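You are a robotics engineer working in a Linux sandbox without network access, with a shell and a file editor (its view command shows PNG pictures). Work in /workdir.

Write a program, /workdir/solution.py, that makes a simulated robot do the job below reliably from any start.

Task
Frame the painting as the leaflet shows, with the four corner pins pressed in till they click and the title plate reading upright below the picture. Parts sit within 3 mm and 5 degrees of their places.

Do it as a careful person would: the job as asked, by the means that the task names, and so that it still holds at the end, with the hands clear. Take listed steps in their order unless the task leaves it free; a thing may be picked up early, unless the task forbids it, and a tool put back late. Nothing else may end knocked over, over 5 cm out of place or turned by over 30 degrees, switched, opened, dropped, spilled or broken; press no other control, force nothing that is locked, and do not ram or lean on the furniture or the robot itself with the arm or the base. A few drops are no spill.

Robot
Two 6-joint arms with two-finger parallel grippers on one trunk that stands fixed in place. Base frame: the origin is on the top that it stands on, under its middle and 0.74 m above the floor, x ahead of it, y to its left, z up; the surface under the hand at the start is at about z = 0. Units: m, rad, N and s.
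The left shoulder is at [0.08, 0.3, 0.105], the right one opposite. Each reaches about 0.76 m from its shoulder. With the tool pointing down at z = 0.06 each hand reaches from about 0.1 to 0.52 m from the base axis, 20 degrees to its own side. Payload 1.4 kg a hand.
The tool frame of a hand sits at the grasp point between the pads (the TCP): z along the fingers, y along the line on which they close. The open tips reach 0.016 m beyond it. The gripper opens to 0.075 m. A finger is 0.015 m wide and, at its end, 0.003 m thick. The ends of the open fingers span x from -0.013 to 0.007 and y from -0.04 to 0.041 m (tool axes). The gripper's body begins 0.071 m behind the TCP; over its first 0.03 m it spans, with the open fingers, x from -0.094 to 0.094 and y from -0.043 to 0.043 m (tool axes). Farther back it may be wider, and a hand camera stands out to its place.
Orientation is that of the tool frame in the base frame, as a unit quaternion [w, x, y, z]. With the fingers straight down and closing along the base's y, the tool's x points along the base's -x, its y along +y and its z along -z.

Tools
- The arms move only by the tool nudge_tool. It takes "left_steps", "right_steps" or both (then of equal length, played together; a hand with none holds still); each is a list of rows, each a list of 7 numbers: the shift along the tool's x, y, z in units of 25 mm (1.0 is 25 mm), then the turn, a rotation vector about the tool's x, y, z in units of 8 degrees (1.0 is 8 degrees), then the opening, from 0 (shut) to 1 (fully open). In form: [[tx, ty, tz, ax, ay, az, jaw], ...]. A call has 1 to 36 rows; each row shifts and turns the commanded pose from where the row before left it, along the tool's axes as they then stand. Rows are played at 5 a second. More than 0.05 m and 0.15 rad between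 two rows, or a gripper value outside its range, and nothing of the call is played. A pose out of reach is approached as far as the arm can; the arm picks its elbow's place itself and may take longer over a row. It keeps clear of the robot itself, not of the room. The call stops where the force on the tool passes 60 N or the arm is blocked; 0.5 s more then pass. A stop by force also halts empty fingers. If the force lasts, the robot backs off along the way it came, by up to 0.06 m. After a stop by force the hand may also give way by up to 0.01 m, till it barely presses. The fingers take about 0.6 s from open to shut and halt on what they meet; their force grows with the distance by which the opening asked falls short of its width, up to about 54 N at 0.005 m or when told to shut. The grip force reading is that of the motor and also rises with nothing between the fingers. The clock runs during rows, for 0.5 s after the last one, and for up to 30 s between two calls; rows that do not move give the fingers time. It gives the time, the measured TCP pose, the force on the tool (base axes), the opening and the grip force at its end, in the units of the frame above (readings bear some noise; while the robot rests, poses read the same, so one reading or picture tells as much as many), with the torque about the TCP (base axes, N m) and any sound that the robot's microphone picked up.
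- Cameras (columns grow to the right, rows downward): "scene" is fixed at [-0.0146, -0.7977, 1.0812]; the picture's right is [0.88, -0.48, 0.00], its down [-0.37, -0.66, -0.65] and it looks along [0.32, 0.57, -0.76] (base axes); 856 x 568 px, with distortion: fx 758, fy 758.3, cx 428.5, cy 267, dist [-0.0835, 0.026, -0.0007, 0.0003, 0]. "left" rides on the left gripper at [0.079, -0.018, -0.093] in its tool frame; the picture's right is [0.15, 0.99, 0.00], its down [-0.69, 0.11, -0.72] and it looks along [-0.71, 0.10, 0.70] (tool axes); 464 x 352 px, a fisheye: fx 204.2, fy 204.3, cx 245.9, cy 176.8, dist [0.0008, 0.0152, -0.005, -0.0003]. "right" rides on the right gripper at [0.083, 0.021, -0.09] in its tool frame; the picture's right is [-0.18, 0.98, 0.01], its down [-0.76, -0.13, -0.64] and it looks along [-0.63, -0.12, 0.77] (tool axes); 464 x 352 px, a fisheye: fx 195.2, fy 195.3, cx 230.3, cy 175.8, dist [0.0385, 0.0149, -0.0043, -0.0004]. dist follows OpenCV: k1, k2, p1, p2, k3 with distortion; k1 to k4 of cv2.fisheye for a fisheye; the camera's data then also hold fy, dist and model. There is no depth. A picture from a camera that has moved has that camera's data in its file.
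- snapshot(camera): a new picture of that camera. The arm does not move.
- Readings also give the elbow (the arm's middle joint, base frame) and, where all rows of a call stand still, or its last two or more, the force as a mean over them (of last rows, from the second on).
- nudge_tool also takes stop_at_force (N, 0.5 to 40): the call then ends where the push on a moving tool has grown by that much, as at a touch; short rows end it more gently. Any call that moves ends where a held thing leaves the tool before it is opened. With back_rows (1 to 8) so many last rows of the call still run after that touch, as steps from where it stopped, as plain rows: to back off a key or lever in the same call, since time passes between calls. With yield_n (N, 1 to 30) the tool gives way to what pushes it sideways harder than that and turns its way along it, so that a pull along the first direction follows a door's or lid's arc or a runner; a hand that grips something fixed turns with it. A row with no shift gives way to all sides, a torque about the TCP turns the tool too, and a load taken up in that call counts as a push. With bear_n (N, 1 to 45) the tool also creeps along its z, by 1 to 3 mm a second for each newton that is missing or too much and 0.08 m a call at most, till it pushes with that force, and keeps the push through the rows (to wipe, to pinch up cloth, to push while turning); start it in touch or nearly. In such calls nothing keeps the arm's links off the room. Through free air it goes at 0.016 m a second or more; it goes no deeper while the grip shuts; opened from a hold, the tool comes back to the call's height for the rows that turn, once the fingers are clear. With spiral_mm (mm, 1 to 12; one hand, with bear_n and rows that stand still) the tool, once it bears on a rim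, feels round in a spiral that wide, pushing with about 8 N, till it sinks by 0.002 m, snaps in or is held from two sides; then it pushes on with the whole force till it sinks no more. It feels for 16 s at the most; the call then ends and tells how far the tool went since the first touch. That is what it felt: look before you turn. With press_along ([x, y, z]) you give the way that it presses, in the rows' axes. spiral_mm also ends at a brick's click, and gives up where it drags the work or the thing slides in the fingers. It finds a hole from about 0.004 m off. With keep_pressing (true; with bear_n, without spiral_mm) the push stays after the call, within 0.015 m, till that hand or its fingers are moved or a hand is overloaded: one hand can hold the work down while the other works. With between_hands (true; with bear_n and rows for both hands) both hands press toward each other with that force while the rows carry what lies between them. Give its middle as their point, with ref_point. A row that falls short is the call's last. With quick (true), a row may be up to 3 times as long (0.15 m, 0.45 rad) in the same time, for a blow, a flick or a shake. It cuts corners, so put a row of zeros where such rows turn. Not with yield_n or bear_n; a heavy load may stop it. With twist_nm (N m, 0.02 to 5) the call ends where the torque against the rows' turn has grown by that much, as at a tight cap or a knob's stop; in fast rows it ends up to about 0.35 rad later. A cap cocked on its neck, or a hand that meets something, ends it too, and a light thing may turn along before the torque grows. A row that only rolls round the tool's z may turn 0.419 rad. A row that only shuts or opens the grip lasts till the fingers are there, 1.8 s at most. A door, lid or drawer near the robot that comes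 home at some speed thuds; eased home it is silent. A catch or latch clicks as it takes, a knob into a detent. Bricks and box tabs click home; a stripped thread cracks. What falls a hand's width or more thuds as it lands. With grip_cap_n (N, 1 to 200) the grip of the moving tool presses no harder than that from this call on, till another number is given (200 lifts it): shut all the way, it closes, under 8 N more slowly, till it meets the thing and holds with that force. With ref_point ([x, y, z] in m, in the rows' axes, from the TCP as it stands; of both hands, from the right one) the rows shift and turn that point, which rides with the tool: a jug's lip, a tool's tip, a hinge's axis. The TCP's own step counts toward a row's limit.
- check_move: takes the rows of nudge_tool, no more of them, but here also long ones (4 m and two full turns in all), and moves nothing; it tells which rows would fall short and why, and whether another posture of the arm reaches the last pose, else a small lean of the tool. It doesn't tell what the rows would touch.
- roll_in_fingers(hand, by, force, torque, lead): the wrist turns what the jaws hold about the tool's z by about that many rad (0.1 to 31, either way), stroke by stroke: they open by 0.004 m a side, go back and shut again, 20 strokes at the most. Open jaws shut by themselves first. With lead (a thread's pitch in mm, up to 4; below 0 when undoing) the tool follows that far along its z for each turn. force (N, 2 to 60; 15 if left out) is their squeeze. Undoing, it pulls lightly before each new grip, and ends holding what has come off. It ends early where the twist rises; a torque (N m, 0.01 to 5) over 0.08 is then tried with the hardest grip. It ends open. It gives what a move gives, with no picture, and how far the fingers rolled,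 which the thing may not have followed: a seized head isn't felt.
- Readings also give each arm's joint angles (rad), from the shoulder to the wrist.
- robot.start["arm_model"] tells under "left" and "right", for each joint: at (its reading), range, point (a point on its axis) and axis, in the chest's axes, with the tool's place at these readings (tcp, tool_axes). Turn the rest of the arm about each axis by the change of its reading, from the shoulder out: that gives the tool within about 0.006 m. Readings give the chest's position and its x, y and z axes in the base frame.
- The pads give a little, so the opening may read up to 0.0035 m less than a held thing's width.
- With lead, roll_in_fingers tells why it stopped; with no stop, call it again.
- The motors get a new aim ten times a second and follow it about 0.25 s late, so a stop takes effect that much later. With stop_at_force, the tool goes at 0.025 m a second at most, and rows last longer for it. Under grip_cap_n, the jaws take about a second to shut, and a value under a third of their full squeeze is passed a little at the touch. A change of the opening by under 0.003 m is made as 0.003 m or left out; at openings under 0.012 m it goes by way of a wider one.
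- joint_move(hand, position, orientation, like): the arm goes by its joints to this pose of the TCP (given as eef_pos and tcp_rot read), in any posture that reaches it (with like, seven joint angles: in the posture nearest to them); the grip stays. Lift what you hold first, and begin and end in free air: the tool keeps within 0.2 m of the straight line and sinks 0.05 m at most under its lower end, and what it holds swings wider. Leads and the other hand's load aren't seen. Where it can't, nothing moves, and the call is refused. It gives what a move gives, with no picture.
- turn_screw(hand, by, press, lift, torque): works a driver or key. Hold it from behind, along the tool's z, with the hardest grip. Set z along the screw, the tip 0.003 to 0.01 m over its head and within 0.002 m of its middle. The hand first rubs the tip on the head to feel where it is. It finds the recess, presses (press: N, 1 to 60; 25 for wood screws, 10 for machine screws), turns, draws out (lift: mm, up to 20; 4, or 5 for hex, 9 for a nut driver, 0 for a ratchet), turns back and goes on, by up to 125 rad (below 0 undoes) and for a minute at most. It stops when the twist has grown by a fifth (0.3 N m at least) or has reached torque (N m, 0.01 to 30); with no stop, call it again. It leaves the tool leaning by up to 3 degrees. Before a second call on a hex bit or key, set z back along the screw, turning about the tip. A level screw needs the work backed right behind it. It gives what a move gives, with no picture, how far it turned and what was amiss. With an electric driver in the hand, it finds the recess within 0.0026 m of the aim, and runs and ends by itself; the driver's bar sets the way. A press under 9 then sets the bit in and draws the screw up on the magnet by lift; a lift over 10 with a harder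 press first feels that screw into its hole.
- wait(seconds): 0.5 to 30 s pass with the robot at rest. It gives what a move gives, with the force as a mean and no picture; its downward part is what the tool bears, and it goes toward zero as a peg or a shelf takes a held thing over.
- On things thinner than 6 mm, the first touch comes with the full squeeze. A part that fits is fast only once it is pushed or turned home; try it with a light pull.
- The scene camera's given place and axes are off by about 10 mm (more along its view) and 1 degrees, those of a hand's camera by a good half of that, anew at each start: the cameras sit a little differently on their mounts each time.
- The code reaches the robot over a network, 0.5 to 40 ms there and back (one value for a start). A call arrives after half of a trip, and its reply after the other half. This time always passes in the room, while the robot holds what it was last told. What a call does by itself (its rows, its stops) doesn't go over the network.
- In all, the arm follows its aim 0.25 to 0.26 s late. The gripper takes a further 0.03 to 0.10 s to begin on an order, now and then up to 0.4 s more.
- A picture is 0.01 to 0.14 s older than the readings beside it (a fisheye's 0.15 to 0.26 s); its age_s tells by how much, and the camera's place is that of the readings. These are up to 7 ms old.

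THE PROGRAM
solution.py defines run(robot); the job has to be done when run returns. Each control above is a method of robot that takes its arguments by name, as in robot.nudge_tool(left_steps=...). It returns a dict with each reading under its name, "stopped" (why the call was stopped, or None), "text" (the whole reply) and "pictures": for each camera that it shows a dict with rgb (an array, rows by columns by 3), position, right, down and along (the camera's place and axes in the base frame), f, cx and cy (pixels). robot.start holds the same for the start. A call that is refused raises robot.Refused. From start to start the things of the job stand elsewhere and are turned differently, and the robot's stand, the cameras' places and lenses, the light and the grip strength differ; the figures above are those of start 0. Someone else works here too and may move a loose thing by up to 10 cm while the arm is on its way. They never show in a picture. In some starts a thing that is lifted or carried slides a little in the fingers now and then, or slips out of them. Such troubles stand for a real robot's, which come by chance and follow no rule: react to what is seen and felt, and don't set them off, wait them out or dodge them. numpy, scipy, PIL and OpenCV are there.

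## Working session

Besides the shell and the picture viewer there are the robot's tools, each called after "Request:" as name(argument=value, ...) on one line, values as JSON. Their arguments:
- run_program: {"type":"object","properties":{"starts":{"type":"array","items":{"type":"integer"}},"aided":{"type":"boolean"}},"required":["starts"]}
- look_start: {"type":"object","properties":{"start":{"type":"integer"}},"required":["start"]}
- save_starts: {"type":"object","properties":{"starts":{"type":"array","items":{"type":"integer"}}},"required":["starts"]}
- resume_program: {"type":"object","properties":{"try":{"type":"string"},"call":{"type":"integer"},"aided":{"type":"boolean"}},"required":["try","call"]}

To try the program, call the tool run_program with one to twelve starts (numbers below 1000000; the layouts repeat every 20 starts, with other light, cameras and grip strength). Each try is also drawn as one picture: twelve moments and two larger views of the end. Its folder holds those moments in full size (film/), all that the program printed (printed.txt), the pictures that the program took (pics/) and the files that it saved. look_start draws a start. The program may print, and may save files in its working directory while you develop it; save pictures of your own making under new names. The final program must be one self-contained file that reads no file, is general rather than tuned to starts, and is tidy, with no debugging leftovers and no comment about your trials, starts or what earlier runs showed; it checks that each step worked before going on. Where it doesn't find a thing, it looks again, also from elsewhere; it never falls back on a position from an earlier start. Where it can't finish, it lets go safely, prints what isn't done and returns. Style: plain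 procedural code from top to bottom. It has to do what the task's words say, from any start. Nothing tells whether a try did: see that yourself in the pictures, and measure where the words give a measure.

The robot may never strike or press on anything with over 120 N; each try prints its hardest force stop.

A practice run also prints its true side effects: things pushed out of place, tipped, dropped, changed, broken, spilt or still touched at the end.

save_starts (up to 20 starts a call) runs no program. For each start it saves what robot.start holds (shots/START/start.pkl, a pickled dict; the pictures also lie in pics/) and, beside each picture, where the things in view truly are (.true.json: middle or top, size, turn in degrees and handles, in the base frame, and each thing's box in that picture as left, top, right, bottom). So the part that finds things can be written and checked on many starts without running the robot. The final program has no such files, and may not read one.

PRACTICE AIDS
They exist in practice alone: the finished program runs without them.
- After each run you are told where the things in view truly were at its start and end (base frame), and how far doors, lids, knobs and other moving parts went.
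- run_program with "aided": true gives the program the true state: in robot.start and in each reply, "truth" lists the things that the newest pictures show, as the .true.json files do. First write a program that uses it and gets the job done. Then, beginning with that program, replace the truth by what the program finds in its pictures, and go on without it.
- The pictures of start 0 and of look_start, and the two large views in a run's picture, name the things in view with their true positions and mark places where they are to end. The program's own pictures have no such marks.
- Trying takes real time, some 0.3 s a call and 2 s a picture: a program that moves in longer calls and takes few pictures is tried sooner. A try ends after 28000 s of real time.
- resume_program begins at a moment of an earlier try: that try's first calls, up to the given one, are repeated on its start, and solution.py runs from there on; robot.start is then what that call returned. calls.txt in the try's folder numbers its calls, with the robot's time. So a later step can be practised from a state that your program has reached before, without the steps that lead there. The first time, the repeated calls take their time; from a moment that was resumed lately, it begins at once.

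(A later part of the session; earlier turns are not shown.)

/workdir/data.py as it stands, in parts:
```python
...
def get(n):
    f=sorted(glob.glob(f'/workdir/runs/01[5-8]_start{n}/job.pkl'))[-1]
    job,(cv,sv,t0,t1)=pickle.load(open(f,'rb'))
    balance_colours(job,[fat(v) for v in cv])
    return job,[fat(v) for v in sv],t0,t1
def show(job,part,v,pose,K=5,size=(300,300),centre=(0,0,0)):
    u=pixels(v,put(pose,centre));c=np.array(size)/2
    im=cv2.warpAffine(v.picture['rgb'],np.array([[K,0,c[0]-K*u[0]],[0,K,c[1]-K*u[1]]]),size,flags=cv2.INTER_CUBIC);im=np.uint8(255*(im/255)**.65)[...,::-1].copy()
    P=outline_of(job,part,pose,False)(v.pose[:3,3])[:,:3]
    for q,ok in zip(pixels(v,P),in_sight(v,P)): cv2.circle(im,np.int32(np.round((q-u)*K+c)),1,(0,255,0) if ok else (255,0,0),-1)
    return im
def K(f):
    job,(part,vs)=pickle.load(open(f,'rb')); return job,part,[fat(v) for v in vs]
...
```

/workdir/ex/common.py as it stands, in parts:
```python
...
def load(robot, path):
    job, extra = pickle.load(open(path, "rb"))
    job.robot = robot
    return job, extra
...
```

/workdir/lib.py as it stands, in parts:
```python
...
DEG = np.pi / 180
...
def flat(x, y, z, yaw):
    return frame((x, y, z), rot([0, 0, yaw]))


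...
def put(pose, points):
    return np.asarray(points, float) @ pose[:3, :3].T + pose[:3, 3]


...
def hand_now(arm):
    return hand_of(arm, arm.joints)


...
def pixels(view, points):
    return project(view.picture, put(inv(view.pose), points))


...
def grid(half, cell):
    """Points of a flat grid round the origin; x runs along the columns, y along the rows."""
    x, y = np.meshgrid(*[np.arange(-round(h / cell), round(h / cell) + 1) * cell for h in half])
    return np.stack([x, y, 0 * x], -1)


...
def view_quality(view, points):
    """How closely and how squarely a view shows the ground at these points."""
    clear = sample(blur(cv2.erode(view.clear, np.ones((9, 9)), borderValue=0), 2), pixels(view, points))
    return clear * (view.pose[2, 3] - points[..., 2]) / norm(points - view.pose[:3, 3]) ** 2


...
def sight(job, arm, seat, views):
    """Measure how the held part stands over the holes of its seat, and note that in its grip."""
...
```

```bash
cd /workdir && cat src/72_handling.py src/80_rails.py
```

```text
# ---------------------------------------------------------------- taking and carrying

def hover(job, arm, hand, jaw=None):
    """Go to just above a pose of the hand, with the other arm out of the way, and take a picture."""
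    park(job, other(job, arm))
    travel(job, arm, joints_for(arm, raised(hand, HOVER)), jaw)
    return look(job, arm.name)


def lower(job, arm, hand, tolerance=0.0012):
    """Come down from above to a pose in free air, correcting on the way."""
    for height in (0.02, 0.008):
        glide(job, arm, raised(hand, height), 0.006)
    steer(job, arm, np.zeros(3), hand[:3, 3], tolerance, 5)


def rise(job, arm, back=(0, 0, 0), height=HOVER):
    """Draw back from a touch, then go straight up."""
    start = frame(back) @ hand_now(arm)
    play(job, arm, [joints_for(arm, start)] * 2 + line(arm, start, raised(start, height + 0.005), 0.006))


def widest_opening(job, part, hold, hand, most=0.026):
    """How far the fingers can open round a part without touching anything else."""
    things = clutter(job, part)
    for extra in np.arange(most, 0.008, -0.003):
        if min(finger_room(hold.arm, raised(hand, up), hold.width + extra, things) for up in (0, 0.01, 0.02)) > 0.003:
            return hold.width + extra
    return hold.width + 0.008


def take(job, part, move):
    """Pick a part up, after a last look at it from just above. Tells whether it is in the hand."""
    hold, arm = move.hold, move.hold.arm
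    planned = move.start @ hold.hand
    pinch = inv(part.pose) @ planned
    if not find_again(job, part, [hover(job, arm, planned, FULL_OPENING)]):
        return False
    hand = part.pose @ pinch
    say("take", part.name, arm.name, "score", round(part.score, 2), mm(inv(planned) @ hand), "cost", round(move.cost, 1), hand[:3, 2].round(2))  #DEBUG
    if norm((hand - planned)[:3, 3]) > 0.009 or norm(rotvec(inv(planned) @ hand)) > 0.2:
        return False
    set_jaw(job, arm, widest_opening(job, part, hold, hand))
    lower(job, arm, hand)
    set_jaw(job, arm, 0.0)
    off = inv(hand_now(arm)) @ hand
    say("  opening", arm.opening, round(hold.width, 4), mm(off))  #DEBUG
    if not -0.004 < arm.opening - hold.width < 0.0015:
        set_jaw(job, arm, max(arm.opening, hold.width) + 0.008)
        rise(job, arm)
        return False
    arm.held, part.hold, part.seat = part, hold, None
    part.grip = frame(off[:3, 3] * [1, 0, 1], rot(rotvec(off) * [0, 1, 0])) @ inv(hold.hand)
    rise(job, arm)
    return True


def check_grip(job, arm, view):
    """Make sure that the part is still held, and see whether it has slid in the fingers."""
    part = arm.held
    if arm.opening < 0.003:
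        part.pose = part.grip = arm.held = None
        raise Trouble(f"the {part.name} slipped out of the fingers")
    hand = view.pose @ inv(arm.mount)
    if part.is_rail:
        pivot, leeway = hand @ frame(axes=part.grip[:3, :3]), (6, 1, 2, 0.2, 2, 0.7)
    else:
        pivot, leeway = hand, (4, 0.7, 2, 1, 5, 1)
    pose, score = locate(job, part, [view], hand @ part.grip, pivot, leeway, 10)
    slip = inv(hand) @ pose @ inv(part.grip)
    say("  in hand", round(score, 2), mm(slip), arm.opening)  #DEBUG
    keep("hand", job, part, view)  #DEBUG
    if score > 0.35:
        trust = 1.0 if norm(slip[:3, 3]) > 0.004 or norm(rotvec(slip)) > 2.5 * DEG else 0.4
        part.grip = frame(trust * slip[:3, 3], rot(trust * rotvec(slip))) @ part.grip


def bring(job, arm, goal):
    """Carry the held part to just above a pose given in the painting's frame."""
    for _ in range(3):
        planned = job.painting @ goal @ inv(arm.held.grip)
        view = hover(job, arm, planned)
        follow_painting(job, view)
        check_grip(job, arm, view)
        if norm((job.painting @ goal @ inv(arm.held.grip) - planned)[:3, 3]) < 0.012:
            return view
    raise Trouble("the painting or the part in the hand keeps moving")


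def let_go(job, arm, extra=0.01):
    part = arm.held
    part.pose, part.grip, arm.held = hand_now(arm) @ part.grip, None, None
    set_jaw(job, arm, arm.opening + extra)


def lay_down(job, arm, pose):
    """Lay the held part down at a free place."""
    check_grip(job, arm, hover(job, arm, pose @ inv(arm.held.grip)))
    lower(job, arm, raised(pose, 0.001) @ inv(arm.held.grip), 0.002)
    let_go(job, arm)
    rise(job, arm)


def empty_hands(job):
    """Lay down whatever is held."""
    for arm in job.arms:
        part = arm.held
        if part is not None:
            rise(job, arm, height=0.02)
            hold = SimpleNamespace(arm=arm, hand=inv(part.grip), width=part.hold.width, cost=0.0)
            move = detour(job, part, [(0.0, hold, None), (1.0, part.hold, None)], [])
            if move is None:
                raise Trouble(f"there is no place to lay the {part.name} down")
            lay_down(job, arm, move.goal)


def slide(job, arm, way, target):
    """Move the hand in a direction till it is level with a point, or till something holds it back by a few newtons."""
    for stroke in range(6):
        short = (target - hand_now(arm)[:3, 3]) @ way
        if short > 0.0005:
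            shift(job, arm, way * (min(0.7 * short + 0.0005, 0.0025) if stroke else short), 0.0015)


def poke_pose(job, spot, way):
    """The arm whose shut fingertips best push on a spot in a level direction, with its poses before and at the touch."""
    best, things = (np.inf, None, None, None), [thing for thing in clutter(job) + floors(job) if distance_to(thing, spot) < 0.2]
    for arm, yaw, lean, side in product(job.arms, range(0, 360, 15), range(-40, 41, 10), range(-30, 31, 15)):
        hand = flat(*spot, math.atan2(way[1], way[0]) + yaw * DEG) @ turn(y=lean * DEG) @ turn(x=side * DEG) @ DOWN
        balls = moved(hand, hand_balls(0))
        ahead, height = (balls[:, :3] - spot) @ way + balls[:, 3], balls[:, 2] - spot[2]
        tip, flank = ahead[height < 0.006].max(), ahead[height < 0.016].max()
        hold = SimpleNamespace(arm=arm, hand=frame(-way * (flank + 0.008)) @ hand, width=0.0, cost=400 * (flank - tip))
        cost = strain(job, hold, frame(), things, best[0])
        if cost < best[0]:
            best = cost, arm, hold.hand, frame(-way * (tip + flank) / 2) @ hand
    return best[1:]


def poke(job, spot, way, distance):
    """Push lightly on a spot with the shut fingertips; spot and direction are in the painting's frame. Tells whether a hand could."""
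    arm, start, touch = poke_pose(job, put(job.painting, spot), job.painting[:3, :3] @ way)
    if arm is None:
        return False
    start, end = inv(job.painting) @ start, put(inv(job.painting), touch[:3, 3]) + np.multiply(way, distance)
    follow_painting(job, hover(job, arm, job.painting @ start, 0.0))
    lower(job, arm, job.painting @ start)
    slide(job, arm, job.painting[:3, :3] @ way, put(job.painting, end))
    say("  poke", arm.name, start[:3, 2].round(2), start[:3, 0].round(2), ((put(inv(job.painting), hand_now(arm)[:3, 3]) - end) * 1000).round(1), arm.force)  #DEBUG
    rise(job, arm, job.painting[:3, :3] @ way * -0.006)
    return True


def draw(job, part, way, distance):
    """Move a laid rail sideways with the inside of one finger. The direction is in the painting's frame."""
    holds = [hold for hold in holds_for(job, part) if abs(hold.hand[0, 3]) < 0.08]
    for _, hold, start in ways_to_take(job, part, job.painting @ raised(part.seat, 0.003), holds)[:1]:
        hand = inv(job.painting) @ frame((part.pose - start)[:3, 3] * [1, 1, 0]) @ start @ hold.hand
        follow_painting(job, hover(job, hold.arm, job.painting @ hand, hold.width + 0.014))
        hand, way = job.painting @ hand, job.painting[:3, :3] @ way
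        lower(job, hold.arm, hand)
        slide(job, hold.arm, way, hand[:3, 3] + way * (0.007 + distance))
        say("  draw", part.name, hold.arm.name, round(distance, 4), ((hand_now(hold.arm) - hand)[:3, 3] @ job.painting[:3, :3] * 1000).round(1))  #DEBUG
        rise(job, hold.arm, -0.006 * way)


def jostle(job, part):
    """Push a part that the fingers cannot get round toward more open ground."""
    balls, things = moved(part.pose, part_balls(job, part)), clutter(job, part) + furniture(job)
    strokes = [(ball, rot(UP * angle * DEG)[:, 0]) for ball in balls[::1 + len(balls) // 6] for angle in range(0, 360, 30)]
    strokes.sort(key=lambda stroke: job.dice.uniform(0, 0.005) - gap(moved(frame(0.025 * stroke[1]), balls), things))
    for ball, way in strokes:
        spot = np.r_[ball[:2], put(part.pose, part.middle)[2] - 0.003] - way * ball[3]
        track = np.c_[np.linspace(spot - 0.012 * way, spot + 0.022 * way, 9), np.full(9, 0.004)]
        if gap(track, things) > 0.002 and poke(job, put(inv(job.painting), spot), way @ job.painting[:3, :3], 0.025):
            return
    raise Trouble(f"the {part.name} lies where no hand can get at it")


def fetch(job, parts, goals_for):
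    """Get one of the parts into a hand, held so that it can be put at one of its goals. Returns the arm and that goal.

    goals_for(part) lists the goals in the painting's frame. Where need be, the part is laid down and taken anew.
    """
    part, detours = None, 0
    for attempt in range(10):
        if part is None or attempt % 3 == 0:
            find_all(job, parts)
            part = min((part for part in parts if part.pose is not None), key=lambda part: handiness(job, part, goals_for(part)))
        if not inspect(job, part):
            part = None
            continue
        move, last = next_move(job, part, [job.painting @ goal for goal in goals_for(part)], detours)
        say("plan", part.name, put(inv(job.board), part.pose[:3, 3]).round(3), move and (round(move.cost, 1), last))  #DEBUG
        if move is None:
            jostle(job, part)
        elif take(job, part, move):
            if last:
                return move.hold.arm, inv(job.painting) @ move.goal
            lay_down(job, move.hold.arm, move.goal)
            detours += 1
    raise Trouble(f"the {parts[0].name} could not be picked up")


# ---------------------------------------------------------------- the rails

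SHY = 0.012


def seat_of(job, kind, side):
    """A rail's place in the painting's frame, on the side where x or y has the given sign."""
    return flat(0, side * CORNER[1] * job.scale, 0, 0) if kind == "long" else flat(side * CORNER[0] * job.scale, 0, 0, np.pi / 2)


def misses(job, part):
    """How far a laid rail's two holes are from their places, in the painting's frame."""
    return holes_of(job, part, inv(job.painting) @ part.pose) - holes_of(job, part, part.seat)


def see_rail(job, part):
    """Measure by its holes how a rail lies at its seat. Returns how far they are from their places."""
    guesses = holes_of(job, part, job.painting @ part.seat)
    views = views_of_painting(job, guesses, 0.16)
    keep("rail", job, part, views)  #DEBUG
    if part.kind == "long":
        part.pose, score = locate(job, part, views, job.painting @ part.seat, job.painting @ part.seat, (4, 3, 0.05, 0.05, 0.03, 1), 8)
        found = score > 0.45
    else:
        (a, first), (b, second) = (find_hole(views, frame(guess, job.painting[:3, :3]) @ frame((0, -0.006, 0.005)),
                                             HOLE_RADIUS * job.scale, (0.01, 0.018, 0.008)) for guess in guesses)
        along = unit(b - a)
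        across = unit(np.cross(UP, along))
        found = min(first, second) >= 2 and abs(norm(b - a) - 2 * part.span * job.scale) < 0.003
        if found:
            part.pose = frame((a + b) / 2, np.c_[along, across, np.cross(along, across)]) @ frame(-UP * RAIL_HEIGHT * job.scale)
    say("  see", part.name, found, (misses(job, part) * 1000).round(1).tolist()); truth(job, "")  #DEBUG
    if not found:
        raise Trouble(f"the {part.name} does not lie as it should")
    return misses(job, part)


def clear_the_way(job):
    """Lay aside what lies where the frame is to be, the uppermost first."""
    reach = (CORNER + OVERHANG) * job.scale + 0.012
    for _ in range(12):
        zone = block(job.painting, (-reach[0], -reach[1] - 0.025, -0.03), (*reach, 0.05))
        loose = [part for part in job.parts if part.pose is not None and part.seat is None]
        in_the_way = [part for part in loose if gap(moved(part.pose, part_balls(job, part)), [zone]) < 0]
        if not in_the_way:
            return
        part = max(in_the_way, key=lambda part: put(part.pose, part.middle)[2])
        if inspect(job, part):
            holds = holds_for(job, part)
            move = detour(job, part, ways_to_take(job, part, part.pose, holds), [(0.0, hold, None) for hold in holds[::5]])
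            say("clear", part.name, move and move.cost)  #DEBUG
            if move is None:
                jostle(job, part)
            elif take(job, part, move):
                lay_down(job, move.hold.arm, move.goal)


def lay_long_rail(job, part, side):
    """Set a long rail down beside the raised canvas and draw it against it with the outer finger."""
    seat = seat_of(job, "long", side)
    arm, goal = fetch(job, [part], lambda part: alike(part, frame((0, side * 0.005, 0.0015)) @ seat))
    bring(job, arm, goal)
    hand, inward = job.painting @ goal @ inv(part.grip), -side * job.painting[:3, 1]
    lower(job, arm, hand)
    let_go(job, arm, 0.005)
    slide(job, arm, UP, hand[:3, 3] + 0.001 * UP)
    slide(job, arm, inward, hand[:3, 3] + 0.009 * inward)
    rise(job, arm, -0.003 * inward)
    part.pose, part.seat = job.painting @ seat, seat
    for _ in range(4):
        x, y, _ = see_rail(job, part).T
        if abs(x[0]) > 0.006 or np.abs(y).max() > 0.008:
            break
        if (side * y).min() < -0.002:
            draw(job, part, (0, side, 0), 0.002 - (side * y).min())
        elif (side * y).max() > 0.0015:
            draw(job, part, (0, -side, 0), 0.002 + (side * y).mean())
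        else:
            part.done = True
            return
    raise Trouble(f"the {part.name} does not lie along the canvas")


def lap(job, arm, goal, side):
    """Work the held short rail into the long rails' notches: its inner edge dips in first and sweeps them into line."""
    part, out = arm.held, side * job.painting[:3, 0]
    notches = [side * misses(job, rail)[:, 0].mean() for rail in job.parts if rail.kind == "long"]
    level = frame(axes=(turn(y=side * 16 * DEG) @ goal)[:3, :3])

    def hand(outward, depth, roll):
        place = side * (CORNER[0] * job.scale + outward), -SHY, (RAIL_HEIGHT + RAIL_HALF * math.sin(roll * DEG)) * job.scale - depth
        return job.painting @ frame(place) @ turn(y=-side * roll * DEG) @ level @ inv(part.grip)

    def rep(tag): say("  ", tag, ((put(inv(job.painting) @ hand_now(arm), part.grip[:3, 3]) - (side * CORNER[0] * job.scale, 0, 0)) * 1000).round(1), arm.force[2], end="")  #DEBUG
    lower(job, arm, hand(max(notches) + 0.006, 0.003, 16), 0.0009)
    rep("lowered")  #DEBUG
    swept = hand(min(notches) - 0.003, 0.003, 16)
    slide(job, arm, -out, swept[:3, 3])
    rep("swept")  #DEBUG
    glide(job, arm, frame(out * ((hand_now(arm) - swept)[:3, 3] @ out)) @ hand(min(notches) - 0.007, 0.007, 0), 0.003)
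    rep("down")  #DEBUG
    slide(job, arm, out, hand(0.0025, 0.007, 0)[:3, 3])
    rep("back")  #DEBUG


def lay_short_rail(job, side):
    """Lap a short rail a little shy of its place, then push it along by its end till it drops flush."""
    seat = seat_of(job, "short", side)
    loose = [part for part in job.parts if part.kind == "short" and not part.done]
    tried = [part for part in loose if part.pose is not None and within(put(inv(job.painting), part.pose[:3, 3]), MOUNT + 0.02)]
    dipped = frame(seat[:3, 3] + (side * 0.004, -SHY, RAIL_HEIGHT * job.scale)) @ turn(y=-side * 16 * DEG) @ turn(z=np.pi / 2)
    arm, goal = fetch(job, tried or loose, lambda part: alike(part, dipped))
    part = arm.held
    bring(job, arm, goal)
    lap(job, arm, goal, side)
    let_go(job, arm)
    rise(job, arm)
    part.seat = seat
    settle(job, part, side)


def settle(job, part, side):
    """Coax a lapped short rail down flush: push it along, draw the top rail in under it, or draw it off the canvas's edge."""
    top = max((rail for rail in job.parts if rail.kind == "long"), key=lambda rail: rail.seat[1, 3])
    pokes = draws = outward = 0
    while True:
        x, y, z = see_rail(job, part).T
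        if z.mean() < 0.0011 and z.max() < 0.002:
            part.done = True
            return
        if z.mean() > 0.0105 or y.mean() > 0.006 or pokes + draws > 5 or outward > 1:
            raise Trouble(f"the {part.name} does not drop into the notches")
        if z.max() < 0.0055:
            draw(job, part, (side, 0, 0), 0.0015)
            outward += 1
        elif z[0] < 0.0055 and pokes > draws:
            draw(job, top, (0, -1, 0), 0.002 + misses(job, top)[:, 1].mean())
            draws += 1
        else:
            end = put(inv(job.painting) @ part.pose, np.array([-part.span - OVERHANG, 0, 0]) * job.scale)
            poke(job, np.r_[end[:2], 0.011], (0, 1, 0), 0.0017 - y.mean() + 0.0007 * pokes)
            pokes += 1
```

```bash
cd /workdir && cat src/84_pins.py src/90_run.py ex/common.py ex/rails.py ex/pin3.py ex/pin4.py data.py crop.py
```

```text
# ---------------------------------------------------------------- pins and plate

def sockets(job, part, pose):
    """The holes that take the part's shaft or pegs when it sits at a pose, their radius, and how far those stand out."""
    places, radius, length = ([0], HOLE_RADIUS, -SHAFT[-1][1]) if part.kind == "pin" else ([-PEG_PLACE, PEG_PLACE], PEG_HOLE, -PEG[-1][1])
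    return put(pose, np.outer(places, (job.scale, 0, 0))), radius * job.scale, length * job.scale


def watch(job, arm, seat):
    """Place the other hand's camera to see the held part over its seat from the side. Returns its view or None."""
    holes, _, length = sockets(job, arm.held, job.painting @ seat)
    own = unit(((hand_now(arm) @ arm.mount)[:3, 3] - holes[0]) * [1, 1, 0])
    points = [hole + UP * np.linspace(0, length * 0.6 + 0.008, 8)[:, None] for hole in holes]
    points = np.vstack([holes.mean(0)] + points + [put(job.painting, job.spots[:3 * len(holes)] * job.scale)])

    def liking(eye, target):
        return 0.8 * abs(np.cross(own, unit(eye - target))[2]) - 1.5 * abs(unit(eye - target)[2] - 0.5)

    return go_and_look(job, other(job, arm), points, 0.125, liking, 0.035)


def sight(job, arm, seat, views):
    """Measure how the held part stands over the holes of its seat, and note that in its grip."""
    part = arm.held
    holes, radius, _ = sockets(job, part, job.painting @ seat)
    tied = []
    for view in views:
        known = anchor(job, view)
        found = [find_hole([view], frame(hole), radius, (0.004, 0.004, 0.002)) + (hole,) for hole in holes]
        errors = [hole - place for place, seen, hole in found if seen]
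        if errors:
            view.pose = frame(np.mean(errors, axis=0)) @ view.pose
        tied.append(known or bool(errors))
        say("    view", view.arm.name, known, (np.array(errors) * 1000).round(1).tolist(), ((view.pose[:3, 3] - holes[0]) @ job.painting[:3, :3] * 100).round(), end="")  #DEBUG
    guess = views[0].pose @ inv(arm.mount) @ part.grip
    pose, score = locate(job, part, views, guess, guess, (2, 2, 1.5, 3, 3, 0.1 if part.kind == "pin" else 2), 10)
    say("  sight", round(score, 2), mm(inv(job.painting @ seat) @ frame(pose[:3, 3], (pose @ inv(guess) @ job.painting)[:3, :3])))  #DEBUG
    if score > 0.4:
        part.grip = inv(hand_now(arm)) @ pose
    keep("sight", job, part, views)  #DEBUG


def insert(job, arm, seat):
    """Bring the held part's shaft or pegs into their holes with no force, and let go. seat is in the painting's frame."""
    part = arm.held
    _, _, length = sockets(job, part, seat)
    depth = 0.55 * length
    bring(job, arm, raised(seat, length - 0.012))
    for attempt in range(8):
        lower(job, arm, job.painting @ raised(seat, length + 0.009) @ inv(part.grip), 0.002) if attempt == 0 else None
        views = [look(job, arm.name), watch(job, arm, seat) if attempt == 0 else look(job, other(job, arm).name)]
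        sight(job, arm, seat, [view for view in views if view])
        tip, hole = put(part.grip, -UP * length), put(job.painting, seat[:3, 3])
        if norm(rotvec(inv(job.painting @ seat) @ hand_now(arm) @ part.grip) * [1, 1, 3 * (part.kind == "plate")]) > 4 * DEG and attempt % 2 == 0:
            glide(job, arm, job.painting @ raised(seat, length + 0.009) @ inv(part.grip), 0.004)
            continue
        for step in range(14):
            miss = hole - put(hand_now(arm), tip)
            say((miss @ job.painting[:3, :3] * -1000).round(1), end="")  #DEBUG
            if miss[2] > -0.003 and norm(miss[:2]) < 0.0006 + 0.00005 * step:
                break
            shift(job, arm, np.r_[0.55 * miss[:2], np.clip(0.6 * (miss[2] + 0.0015), -0.0017, 0.002)], 0.003)
        shift(job, arm, -UP * 0.007, 0.0015)
        miss = hole - put(hand_now(arm), tip)
        say(" ->", (miss @ job.painting[:3, :3] * -1000).round(1), arm.force, end="")  #DEBUG
        shift(job, arm, -UP * 0.004, 0.0015)
        miss = hole - put(hand_now(arm), tip)
        say(" ->", (miss @ job.painting[:3, :3] * -1000).round(1), arm.force); truth(job, "", ("pin", "plate"))  #DEBUG
        if miss[2] > 0.0045:
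            slide(job, arm, -UP, hand_now(arm)[:3, 3] - UP * (depth - miss[2]))
            say(" =>", ((hole - put(hand_now(arm), tip)) @ job.painting[:3, :3] * -1000).round(1), arm.force)  #DEBUG
            let_go(job, arm)
            rise(job, arm)
            part.seat = seat
            truth(job, "", ("pin", "plate", "rail"))  #DEBUG
            return
        rise(job, arm, height=0.007 + miss[2])
    raise Trouble(f"the {part.name} does not go into its hole")


def set_pin(job, sign):
    seat = frame(np.r_[sign * CORNER, RAIL_HEIGHT] * job.scale)
    loose = [part for part in job.parts if part.kind == "pin" and part.seat is None]
    arm, goal = fetch(job, loose, lambda part: alike(part, raised(seat, 0.009)))
    part = arm.held
    insert(job, arm, raised(goal, -0.009))
    return part


# ---------------------------------------------------------------- the job

def persist(job, step, *arguments):
    """Do a step, and where it goes wrong lay down what is held and begin it again."""
    for tries_left in range(5, -1, -1):
        try:
            empty_hands(job)
            return step(job, *arguments)
        except Trouble as trouble:
            say("TROUBLE", trouble)  #DEBUG
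            if not tries_left:
                raise


import pickle, time, traceback
np.set_printoptions(legacy="1.25", precision=4, suppress=True, linewidth=200)
OUT = open("out.txt", "w")
def say(*a, **k):
    print(*a, file=OUT, flush=True, **k)
def save(job, name, extra=None):
    r = job.robot; job.robot = None
    pickle.dump((job, extra), open(name, "wb"))
    job.robot = r
def load(robot, path):
    job, extra = pickle.load(open(path, "rb"))
    job.robot = robot
    return job, extra
def slim(view):
    v = SimpleNamespace(**vars(view)); v.rgb = None; v.log = None
    return v
def run(robot):
    try:
        main(robot)
    except Exception:
        say(traceback.format_exc())
def eye_posture(job, arm, eye, target, floor=0.04, room=0.01, tries=600, spread=0.5):
    rng = np.random.default_rng(0); best = None
    for _ in range(tries):
        z = unit(np.array(target, float) - eye); x = unit(np.cross(z, rng.normal(size=3)))
        off = rng.uniform([-spread, -spread], [0.1, spread])
        cam = frame(eye, np.c_[x, np.cross(z, x), z]) @ turn(*off)
        h = cam @ inv(arm.mount); j = joints_for(arm, h)
        if slack(arm, j) < 0.06: continue
        if gap(moved(h, hand_shape(arm, arm.jaw)), floors(job)) < floor or elbow_room(job, arm, j, arm.jaw) < room: continue
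        c = norm(off + [0.2, 0]) + 0.1 * np.abs(j - arm.joints).max()
        if best is None or c < best[0]: best = c, j
    return None if best is None else best[1]
def peek(job, arm, eye, target, **k):
    j = eye_posture(job, arm, np.array(eye, float), target, **k)
    if j is None: say("no posture", eye); return None
    try: travel(job, arm, j)
    except Trouble as t: say(t); return None
    return look(job, arm.name)
def tell(job, name):
    for t in job.robot.snapshot(camera="scene")["truth"]:
        if name in t["name"]: say("   truth", t["name"], t["centre"], put(inv(job.painting), t["centre"]) * 1000, t["yaw"], t["tilt"])
def fat(v):
    v.rgb = np.float32(v.picture['rgb'] / getattr(v.arm, 'cast', 1)); v.log = np.log(v.rgb + 10); return v
def mm(off):
    return f"{np.round(off[:3, 3] * 1000, 2)} {np.round(rotvec(off) / DEG, 2)}"
def survey(job, arm, tag):
    s = job.scale
    pts = np.vstack([job.painting[:3, 3], put(job.painting, grid(MOUNT * s + 0.02, 0.04).reshape(-1, 3))])
    park(job, other(job, arm)); vs = []
    for k in (-1, 1):
        v = go_and_look(job, arm, pts, 0.21, liking=lambda eye, t: unit(eye - t) @ unit(job.painting[:3, :3] @ (0.4 * k, 0, 1)), height=0.06)
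        (anchor if vs else follow_painting)(job, v); vs.append(v)
    for p in job.parts:
        if p.seat is None or not p.is_rail: continue
        g = job.painting @ p.seat
        R = [locate(job, p, vs, raised(g, h), g, (3, 3, 2, 1, 1.5, 1), 10) for h in ((0, .009, .018) if p.kind == "short" else (0,))]
        p.pose, sc = max(R, key=lambda r: r[1])
        say(tag, p.kind, round(sc, 2), [((put(inv(job.painting) @ p.pose, (k * p.span * s, 0, 0)) - put(p.seat, (k * p.span * s, 0, 0))) * 1000).round(1) for k in (-1, 1)])
    return vs
def fixjob(job):
    for arm in job.arms:
        a = make_arm(pickle.load(open("/workdir/shots/2/start.pkl", "rb")), arm.name); arm.zero, arm.sense = a.zero, a.sense
def truth(job, tag, names=("rail",)):
    T = job.robot.snapshot(camera="scene").get("truth")
    if T is None: return
    p = [t for t in T if "paint" in t["name"]]
    if not p: return
    P = flat(*p[0]["centre"][:2], p[0]["foot_top_z"][1] - .0036, heading(job.painting))
    out = []
    for t in T:
        c = put(inv(P), t["centre"]) * 1000
        if any(n in t["name"] for n in names) and abs(c[0]) < 160 and abs(c[1]) < 130:
            c[:2] -= np.where(abs(c[:2]) > 60, np.sign(c[:2]) * CORNER * job.scale * 1000, 0)
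            out.append(f"{t['name'][:5]} {c.round(0)} y{wrapped(t['yaw'] - p[0]['yaw'], 90):.0f} t{t['tilt']}")
    say("   T", tag, "paint", ((P - job.painting)[:3, 3] * 1000).round(0), " | ".join(out))
KEPT = [0]
def keep(tag, job, part, views):
    views = views if isinstance(views, list) else [views]
    KEPT[0] += 1
    h = job.holds; job.holds = {}
    save(job, f"k{KEPT[0]:03d}_{tag}.pkl", (part, [slim(v) for v in views])); job.holds = h
def mark(job, name):
    save(job, name + ".pkl"); say("=== MARK", name, "call", job.robot.n, "t", job.robot.t, "real", round(time.time() - T0))
T0 = time.time()
class Counting:
    def __init__(self, robot, n): self.r, self.n, self.t, self.start, self.Refused = robot, n, 0, robot.start, robot.Refused
    def nudge_tool(self, **k):
        self.n += 1; r = self.r.nudge_tool(**k); self.t = r["time_s"]
        odd = {k: v for k, v in r.items() if "sound" in k or "hear" in k or "micro" in k}
        if odd or r["stopped"]: say("   !", self.n, odd, r["stopped"])
        return r
    def snapshot(self, **k): self.n += 1; return self.r.snapshot(**k)
def run(robot):
    try:
        main(Counting(robot, globals().get("CALL", 0)))
    except Exception:
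        say(traceback.format_exc())

def main(robot):
    job = make_job(robot)
    find_painting(job); calibrate(job); mark(job, "cal")
    find_parts(job, look_round(job))
    say([(p.kind, p.pose is not None and round(p.score, 2)) for p in job.parts])
    persist(job, clear_the_way)
    plain, drilled = persist(job, sort_long_rails); mark(job, "sorted")
    persist(job, lay_long_rail, plain, 1)
    persist(job, lay_long_rail, drilled, -1); mark(job, "long")
    for side in (1, -1):
        persist(job, lay_short_rail, side)
    mark(job, "short")
CALL = 521
def press(job, part):
    top = put(part.seat, UP * 0.018); things = things_near(job, part, part.pose)
    holds = [SimpleNamespace(arm=arm, hand=turn(z=a * DEG) @ turn(y=l * DEG) @ turn(x=sd * DEG) @ DOWN, width=0.0, cost=abs(l) * .1 + abs(sd) * .1) for arm in job.arms for a in range(0, 360, 15) for l in range(-30, 31, 5) for sd in (-10, 0, 10)]
    _, hold, _ = easiest(job, holds, [job.painting @ frame(top)], things)[0]; arm = hold.arm
    v = hover(job, arm, job.painting @ frame(top) @ hold.hand, 0.0); follow_painting(job, v); keep("press", job, part, v)
    lower(job, arm, job.painting @ frame(top + UP * .006) @ hold.hand); say("press", arm.name, arm.joints, hold.hand[:3, 2])
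    for i in range(12):
        r = shift(job, arm, -UP * .004, .002)
        say(((put(inv(job.painting @ frame(part.seat[:3, 3])), hand_now(arm)[:3, 3])) * 1000).round(1), (arm.force @ job.painting[:3, :3]).round(), [l for l in r["text"].splitlines() if "click" in l])
        LOG.append((arm.name, arm.joints, aimed(arm), arm.force, r[arm.name + "_moment"]))
        if arm.force[2] > 42: break
    truth(job, "", ("pin", "rail")); rise(job, arm); truth(job, "", ("pin", "rail"))
LOG = []
def main(robot):
    job, _ = load(robot, "/workdir/runs/038_start4/short.pkl")
    for p in job.parts[5:]: p.pose = None
    for sign in ((1, -1), (1, 1)):
        part = set_pin(job, np.array(sign)); mark(job, f"pin{sign[1]}")
        press(job, part); save(job, "log.pkl", LOG)
    mark(job, "end")
CALL = 679
def press(job, part):
    top = put(part.seat, UP * 0.012); things = things_near(job, part, part.pose)
    holds = [SimpleNamespace(arm=arm, hand=turn(z=a * DEG) @ turn(y=l * DEG) @ DOWN, width=0.016, cost=abs(l) * .1) for arm in job.arms for a in range(0, 360, 15) for l in range(-30, 31, 5)]
    _, hold, _ = easiest(job, holds, [job.painting @ frame(top)], things)[0]; arm = hold.arm
    v = hover(job, arm, job.painting @ frame(top) @ hold.hand, 0.04); follow_painting(job, v); keep("press", job, part, v)
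    lower(job, arm, job.painting @ frame(top) @ hold.hand); say("press", arm.name, arm.joints, hold.hand[:3, 2], hold.hand[:3, 1])
    set_jaw(job, arm, 0); truth(job, "", ("pin",))
    for i in range(12):
        r = shift(job, arm, -UP * .004, .002)
        say(((put(inv(job.painting @ frame(part.seat[:3, 3])), hand_now(arm)[:3, 3])) * 1000).round(1), (arm.force @ job.painting[:3, :3]).round(), arm.opening); truth(job, "", ("pin",))
        if arm.force[2] > 42 or "heard" in r: break
    set_jaw(job, arm, .03); rise(job, arm); truth(job, "", ("pin", "rail"))
def main(robot):
    job, _ = load(robot, "/workdir/runs/039_start4/end.pkl")
    press(job, [p for p in job.parts[5:] if p.seat is not None and p.seat[1, 3] > 0][0])
    mark(job, "end")
import glob
from crop import *
np.set_printoptions(precision=3,suppress=True,linewidth=200)
def fat(v):
    v.rgb=np.float32(v.picture['rgb']/getattr(v.arm,'cast',1));v.log=np.log(v.rgb+10);return v
def get(n):
    f=sorted(glob.glob(f'/workdir/runs/01[5-8]_start{n}/job.pkl'))[-1]
    job,(cv,sv,t0,t1)=pickle.load(open(f,'rb'))
    balance_colours(job,[fat(v) for v in cv])
    return job,[fat(v) for v in sv],t0,t1
def show(job,part,v,pose,K=5,size=(300,300),centre=(0,0,0)):
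    u=pixels(v,put(pose,centre));c=np.array(size)/2
    im=cv2.warpAffine(v.picture['rgb'],np.array([[K,0,c[0]-K*u[0]],[0,K,c[1]-K*u[1]]]),size,flags=cv2.INTER_CUBIC);im=np.uint8(255*(im/255)**.65)[...,::-1].copy()
    P=outline_of(job,part,pose,False)(v.pose[:3,3])[:,:3]
    for q,ok in zip(pixels(v,P),in_sight(v,P)): cv2.circle(im,np.int32(np.round((q-u)*K+c)),1,(0,255,0) if ok else (255,0,0),-1)
    return im
def K(f):
    job,(part,vs)=pickle.load(open(f,'rb')); return job,part,[fat(v) for v in vs]
def plan_crop(v,pose,half,n=160,gamma=.7):
    at=np.float32(pixels(v,put(pose,grid((half,half),2*half/n)[::-1])))
    return np.uint8(255*(cv2.remap(v.picture['rgb'],at,None,cv2.INTER_CUBIC)/255.)**gamma)[...,::-1].copy()
import pickle,sys
from lib import *
from vw import grid as G
def straight(v,t,half,n=300,gamma=.7):
    e=v.pose[:3,3];z=unit(np.array(t)-e);x=unit(np.cross(z,UP));F=frame(t,np.c_[x,np.cross(z,x),z])
    at=np.float32(pixels(v,put(F,grid((half,half),2*half/n))))
    im=cv2.remap(v.picture['rgb'],at,None,cv2.INTER_CUBIC)
    return np.uint8(255*(im/255.)**gamma)[...,::-1].copy()
if __name__=='__main__':
    job,views=pickle.load(open(sys.argv[1]+'/job.pkl','rb'))
    idx=eval(sys.argv[2]);G([straight(views[i],views[i].target,float(sys.argv[3]),int(sys.argv[4])) for i in idx],int(sys.argv[5]),'v/a.png',1)
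```

View /workdir/start0/pics/000_scene.png

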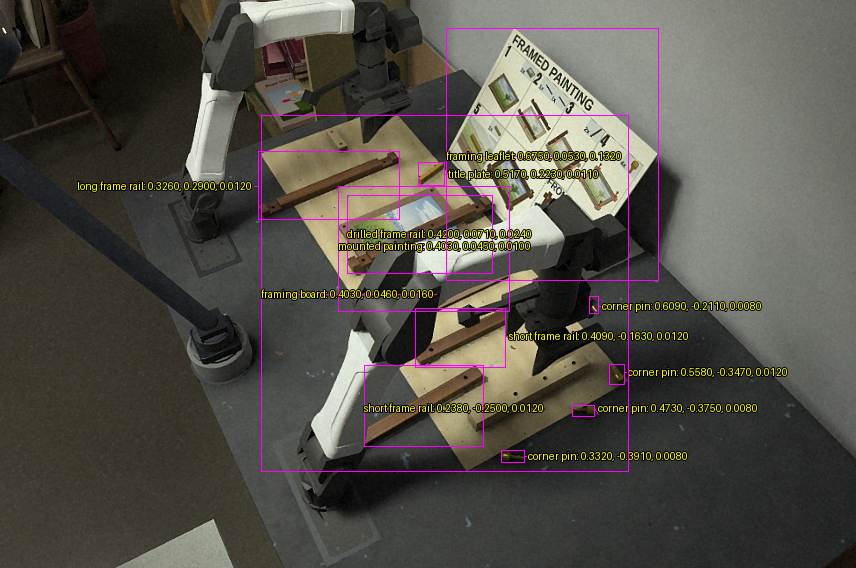

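```bash
cd /workdir && ls runs/039_start4 runs/040_start4 | head -80; cat t28.py; cat vw.py; python3 - <<'E'
import json
for n in (2,4,6,8):
    for t in json.load(open(f'/workdir/shots/{n}/pics/000_scene.true.json')):
        if 'pin' in t['name'] or 'plate' in t['name']: print(n,t)
E
```

```text
runs/039_start4:
calls.txt
end.pkl
film
film.png
k001_again.pkl
k002_again.pkl
k003_hand.pkl
k004_sight.pkl
k005_sight.pkl
k006_sight.pkl
k007_sight.pkl
k008_press.pkl
k009_again.pkl
k010_again.pkl
k011_hand.pkl
k012_sight.pkl
k013_press.pkl
log.pkl
out.txt
pics
pin-1.pkl
pin1.pkl
printed.txt
solution.py

runs/040_start4:
calls.txt
end.pkl
film
film.png
k001_press.pkl
out.txt
pics
printed.txt
solution.py
from data import *
job,L=pickle.load(open('runs/039_start4/log.pkl','rb'))
arm=job.arms[1]; A=[];B=[]
for n,q,c,F,M in L:
    T=tool_of(arm,q); J=np.array([np.r_[(tool_of(arm,q+1e-6*e)-T)[:3,3],rotvec(tool_of(arm,q+1e-6*e)@inv(T))]/1e-6 for e in np.eye(6)])
    A.append(c-q);B.append(-J@np.r_[F,M])
A=np.array(A);B=np.array(B)
for i in (0,4,9,10,15,21): print((A[i]/DEG).round(2),B[i].round(2))
print((A*B).sum(0)/(A*A).sum(0))
ims=[]
for f in sorted(glob.glob('runs/039_start4/k*press.pkl')):
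    job,part,(v,)=K(f); ims+=[straight(v,put(job.painting@part.seat,(0,0,.01)),.03,300)]
for f in sorted(glob.glob('runs/039_start4/k*sight.pkl'))[::4]:
    job,part,vs=K(f); ims+=[straight(v,put(part.hold.arm and hand_now(part.hold.arm)@part.grip,(0,0,-.015)),.03,300) for v in vs]
G(ims,6,'v/a.png',1)
import cv2,numpy as np,sys
def grid(ims,cols,out,scale=1):
    h=max(i.shape[0] for i in ims);w=max(i.shape[1] for i in ims)
    ims=[cv2.copyMakeBorder(i if i.ndim==3 else cv2.cvtColor(i,cv2.COLOR_GRAY2BGR),0,h-i.shape[0],0,w-i.shape[1],cv2.BORDER_CONSTANT) for i in ims]
    while len(ims)%cols: ims.append(np.zeros_like(ims[0]))
    g=np.vstack([np.hstack(ims[i:i+cols]) for i in range(0,len(ims),cols)])
    if scale!=1: g=cv2.resize(g,None,fx=scale,fy=scale,interpolation=cv2.INTER_CUBIC if scale>1 else cv2.INTER_AREA)
    cv2.imwrite(out,g)
if __name__=='__main__':
    grid([cv2.imread(f) for f in sys.argv[3:]],int(sys.argv[1]),'/workdir/v/a.png',float(sys.argv[2]))Traceback (most recent call last):
  File "<stdin>", line 4, in <module>
TypeError: string indices must be integers, not 'str'
```

```bash
cd /workdir && python3 - <<'E'
import json
for n in (2,4):
    d=json.load(open(f'/workdir/shots/{n}/pics/000_scene.true.json'))
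    for t in (d['things'] if 'things' in d else list(d.values())[0]):
        if 'pin' in t['name'] or 'plate' in t['name']: print(n,t)
E
cat > t29.py <<'E'
from data import *
ims=[]
for f in sorted(glob.glob('runs/039_start4/k*sight.pkl'))[::2]:
    job,part,vs=K(f); P=hand_now(part.hold.arm)@part.grip
    ims+=[show(job,part,v,P,6,(400,450),(0,0,-.005)) for v in vs]
G(ims,3,'v/a.png',1)
print(job.scale)
E
python3 t29.py
```

```text
2 {'name': 'title plate', 'centre': [0.316, 0.34, 0.011], 'size': [0.065, 0.015, 0.016], 'yaw': -10.0, 'tilt': 0, 'foot_top_z': [0.003, 0.019]}
2 {'name': 'corner pin', 'centre': [0.22, -0.387, 0.011], 'size': [0.016, 0.016, 0.033], 'yaw': 140.0, 'tilt': 90, 'foot_top_z': [0.003, 0.019], 'box': [634, 237, 645, 255]}
2 {'name': 'corner pin', 'centre': [0.42, -0.403, 0.011], 'size': [0.016, 0.016, 0.033], 'yaw': -23.0, 'tilt': 90, 'foot_top_z': [0.003, 0.019]}
2 {'name': 'corner pin', 'centre': [0.445, -0.323, 0.011], 'size': [0.016, 0.016, 0.033], 'yaw': 137.0, 'tilt': 90, 'foot_top_z': [0.003, 0.019], 'box': [546, 148, 556, 166]}
2 {'name': 'corner pin', 'centre': [0.235, -0.348, 0.011], 'size': [0.016, 0.016, 0.033], 'yaw': 42.0, 'tilt': 90, 'foot_top_z': [0.003, 0.019], 'box': [606, 243, 626, 255]}
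4 {'name': 'title plate', 'centre': [0.42, 0.47, 0.009], 'size': [0.066, 0.015, 0.016], 'yaw': 26.0, 'tilt': 0, 'foot_top_z': [0.001, 0.017], 'box': [160, 253, 178, 285]}
4 {'name': 'corner pin', 'centre': [0.367, -0.222, 0.009], 'size': [0.016, 0.016, 0.034], 'yaw': -17.0, 'tilt': 90, 'foot_top_z': [0.001, 0.017], 'box': [574, 224, 584, 244]}
4 {'name': 'corner pin', 'centre': [0.378, -0.321, 0.005], 'size': [0.016, 0.016, 0.034], 'yaw': 38.0, 'tilt': 90, 'foot_top_z': [-0.003, 0.013], 'box': [624, 212, 642, 228]}
4 {'name': 'corner pin', 'centre': [0.231, -0.335, 0.005], 'size': [0.016, 0.016, 0.034], 'yaw': -165.0, 'tilt': 90, 'foot_top_z': [-0.004, 0.014], 'box': [651, 295, 671, 308]}
4 {'name': 'corner pin', 'centre': [0.506, -0.297, 0.009], 'size': [0.016, 0.016, 0.034], 'yaw': 13.0, 'tilt': 90, 'foot_top_z': [0.001, 0.017], 'box': [596, 144, 609, 163]}
0.945442992306876
```

View /workdir/v/a.png

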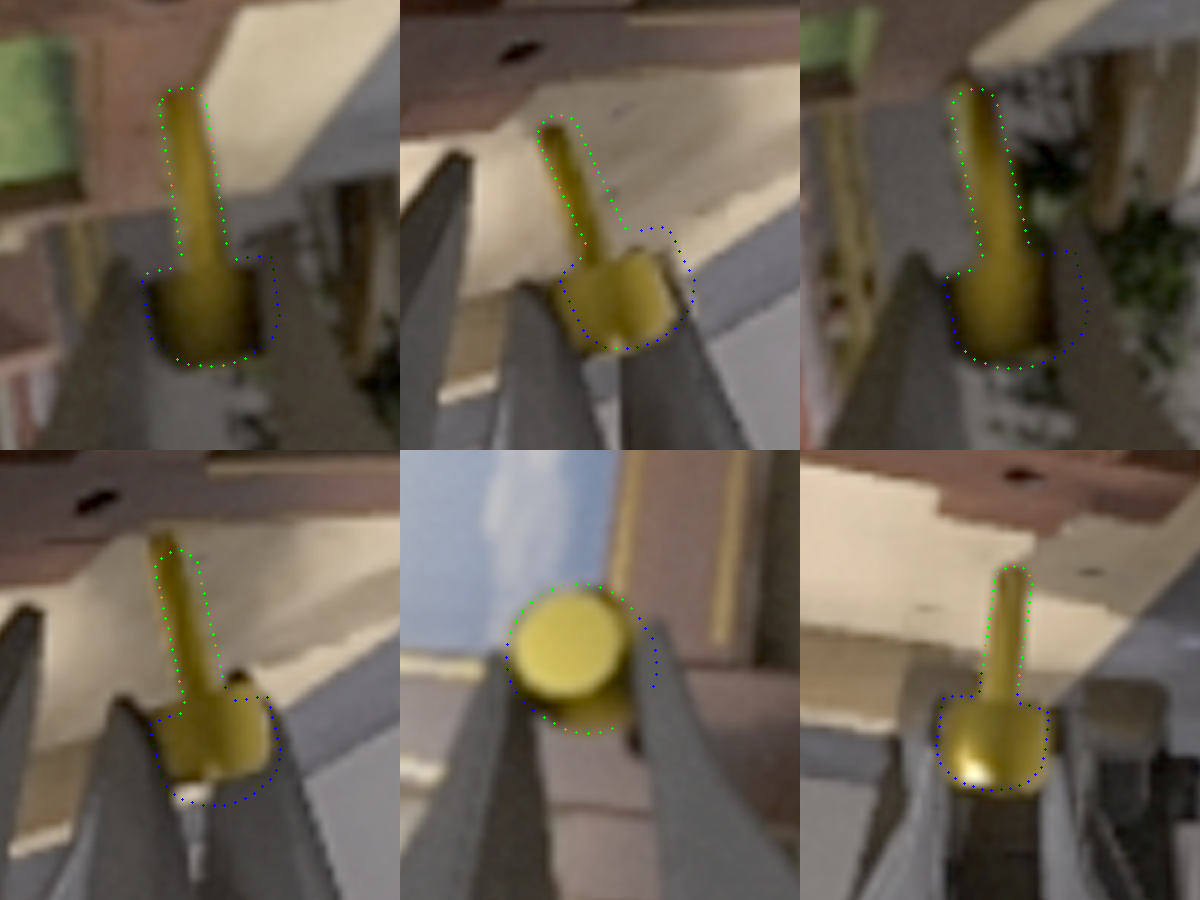

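```bash
cd /workdir && python3 - <<'E'
import json,glob,os
for n in sorted(int(x) for x in os.listdir('shots')):
    seen={}
    for f in glob.glob(f'/workdir/shots/{n}/pics/*.true.json'):
        d=json.load(open(f))
        for t in (d['things'] if 'things' in d else list(d.values())[0]): seen[(t['name'],tuple(t['centre']))]=t
    T=list(seen.values())
    print(n,[(t['centre'][:2],t['yaw']) for t in T if 'mounted' in t['name']],[(t['centre'],t['yaw'],t['tilt']) for t in T if 'plate' in t['name']],[t['tilt'] for t in T if 'pin' in t['name']])
E
cat > t30.py <<'E'
from data import *
ims=[]
for n in range(21):
    job,sv,t0,t1=get(n)
    t=[t for t in t0 if 'plate' in t['name']]
    if not t: continue
    t=t[0]; P=flat(*t['centre'][:2],t['foot_top_z'][1],t['yaw']*DEG)
    v=max(sv,key=lambda v:view_quality(v,P[None,:3,3])[0])
    at=np.float32(pixels(v,put(P,grid((.05,.022),.0004)[::-1])))
    im=np.uint8(255*(cv2.remap(v.picture['rgb'],at,None,cv2.INTER_CUBIC)/255.)**.7)[...,::-1].copy()
    cv2.putText(im,str(n),(2,12),0,.45,(255,255,255)); ims.append(im)
G(ims,5,'v/a.png',1)
E
python3 t30.py
```

```text
0 [([0.403, 0.045], -88.0)] [([0.517, 0.223, 0.011], -162.0, 90)] [90, 90, 90, 90]
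1 [([0.371, -0.074], -87.0)] [([0.272, 0.331, 0.002], 153.0, 5)] [90, 90, 90, 90]
2 [([0.392, -0.001], -96.0)] [([0.316, 0.34, 0.011], -10.0, 0)] [90, 90, 90, 90]
3 [([0.369, 0.036], -87.0)] [([0.441, 0.424, 0.007], -17.0, 0)] [90, 90, 90, 90]
4 [([0.355, 0.106], -87.0)] [([0.42, 0.47, 0.009], 26.0, 0)] [90, 90, 90, 90]
5 [([0.379, -0.043], -84.0)] [([0.289, 0.341, 0.003], -109.0, 0)] [90, 90, 90]
6 [([0.394, -0.005], -84.0)] [([0.297, 0.347, 0.004], 167.0, 0)] [90, 90, 90, 90]
7 [([0.303, 0.062], -86.0)] [([0.319, 0.476, 0.01], 31.0, 0)] [90, 90, 90, 90]
8 [([0.399, -0.009], -96.0)] [([0.505, 0.346, 0.006], 128.0, 0)] [90, 90, 90, 90]
9 [([0.379, -0.016], -93.0)] [([0.435, 0.359, 0.012], -18.0, 6)] [90, 90, 90, 90]
10 [([0.381, -0.066], -91.0)] [([0.458, 0.263, 0.011], 4.0, 0)] [90, 90, 90, 90]
11 [([0.346, 0.102], -88.0)] [([0.398, 0.483, 0.007], -110.0, 0)] [90, 90, 90, 90]
12 [([0.35, -0.032], -93.0)] [([0.362, 0.41, 0.002], 168.0, 0)] [90, 90, 90, 90]
13 [([0.387, -0.006], -97.0)] [([0.381, 0.383, 0.003], -88.0, 0)] [90, 90, 90, 90]
14 [([0.383, 0.155], -95.0)] [([0.502, 0.485, 0.008], -175.0, 0)] [90, 90, 90, 90]
15 [([0.412, 0.297], -94.0)] [([0.432, 0.476, 0.008], 3.0, 0)] [90, 90, 90, 90]
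16 [([0.407, -0.017], -85.0)] [([0.343, 0.361, 0.008], 147.0, 8)] [90, 90, 90, 90]
17 [([0.361, 0.102], -87.0)] [([0.447, 0.45, 0.007], 6.0, 0)] [90, 90, 90, 90]
18 [([0.359, -0.019], -93.0)] [([0.349, 0.367, 0.011], -66.0, 0)] [90, 90, 90, 90]
19 [([0.309, -0.033], -86.0)] [([0.321, 0.372, 0.007], -119.0, 90)] [90, 90, 90, 90]
20 [([0.403, 0.046], -88.0)] [([0.53, 0.176, 0.012], 119.0, 180)] [90, 90, 90, 90]
21 [([0.371, -0.074], -87.0)] [([0.273, 0.332, 0.002], 152.0, 5)] [90, 90, 90, 90]
22 [([0.392, -0.001], -96.0)] [([0.316, 0.34, 0.011], -10.0, 0)] [90, 90, 90, 90]
23 [([0.369, 0.036], -87.0)] [([0.441, 0.424, 0.007], -17.0, 0)] [90, 90, 90, 90]
25 [([0.379, -0.043], -84.0)] [([0.289, 0.341, 0.003], -109.0, 0)] [90, 90, 90, 90]
26 [([0.394, -0.005], -84.0)] [([0.297, 0.347, 0.004], 167.0, 0)] [90, 90, 90, 90]
28 [([0.399, -0.009], -96.0)] [([0.505, 0.346, 0.006], 128.0, 0)] [90, 90, 90, 90]
29 [([0.379, -0.016], -93.0)] [([0.435, 0.359, 0.012], -18.0, 6)] [90, 90, 90]
30 [([0.381, -0.066], -91.0)] [([0.458, 0.263, 0.011], 4.0, 0)] [90, 90, 90, 90]
31 [([0.346, 0.102], -88.0)] [([0.398, 0.483, 0.007], -110.0, 0)] [90, 90, 90, 90]
32 [([0.35, -0.032], -93.0)] [([0.362, 0.41, 0.002], 168.0, 0)] [90, 90, 90, 90]
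33 [([0.387, -0.006], -97.0)] [([0.381, 0.383, 0.003], -88.0, 0)] [90, 90, 90, 90]
34 [([0.383, 0.155], -95.0)] [([0.502, 0.485, 0.008], -175.0, 0)] [90, 90, 90, 90]
35 [([0.412, 0.297], -94.0)] [([0.432, 0.476, 0.008], 3.0, 0)] [90, 90, 90, 90]
36 [([0.407, -0.017], -85.0)] [([0.343, 0.361, 0.008], 147.0, 8)] [90, 90, 90, 90]
38 [([0.359, -0.019], -93.0)] [([0.349, 0.367, 0.011], -66.0, 0)] [90, 90, 90, 90]
39 [([0.309, -0.033], -86.0)] [([0.319, 0.374, 0.007], -118.0, 90)] [90, 90, 90, 90]
40 [([0.403, 0.045], -88.0)] [([0.514, 0.188, 0.011], 154.0, 90)] [90, 90, 90, 90]
1000 [([0.403, 0.045], -88.0)] [([0.541, 0.241, 0.011], -180.0, 90)] [90, 90, 90, 90]
1019 [([0.309, -0.033], -86.0)] [([0.319, 0.373, 0.007], -119.0, 90)] [90, 90, 90, 90]
```

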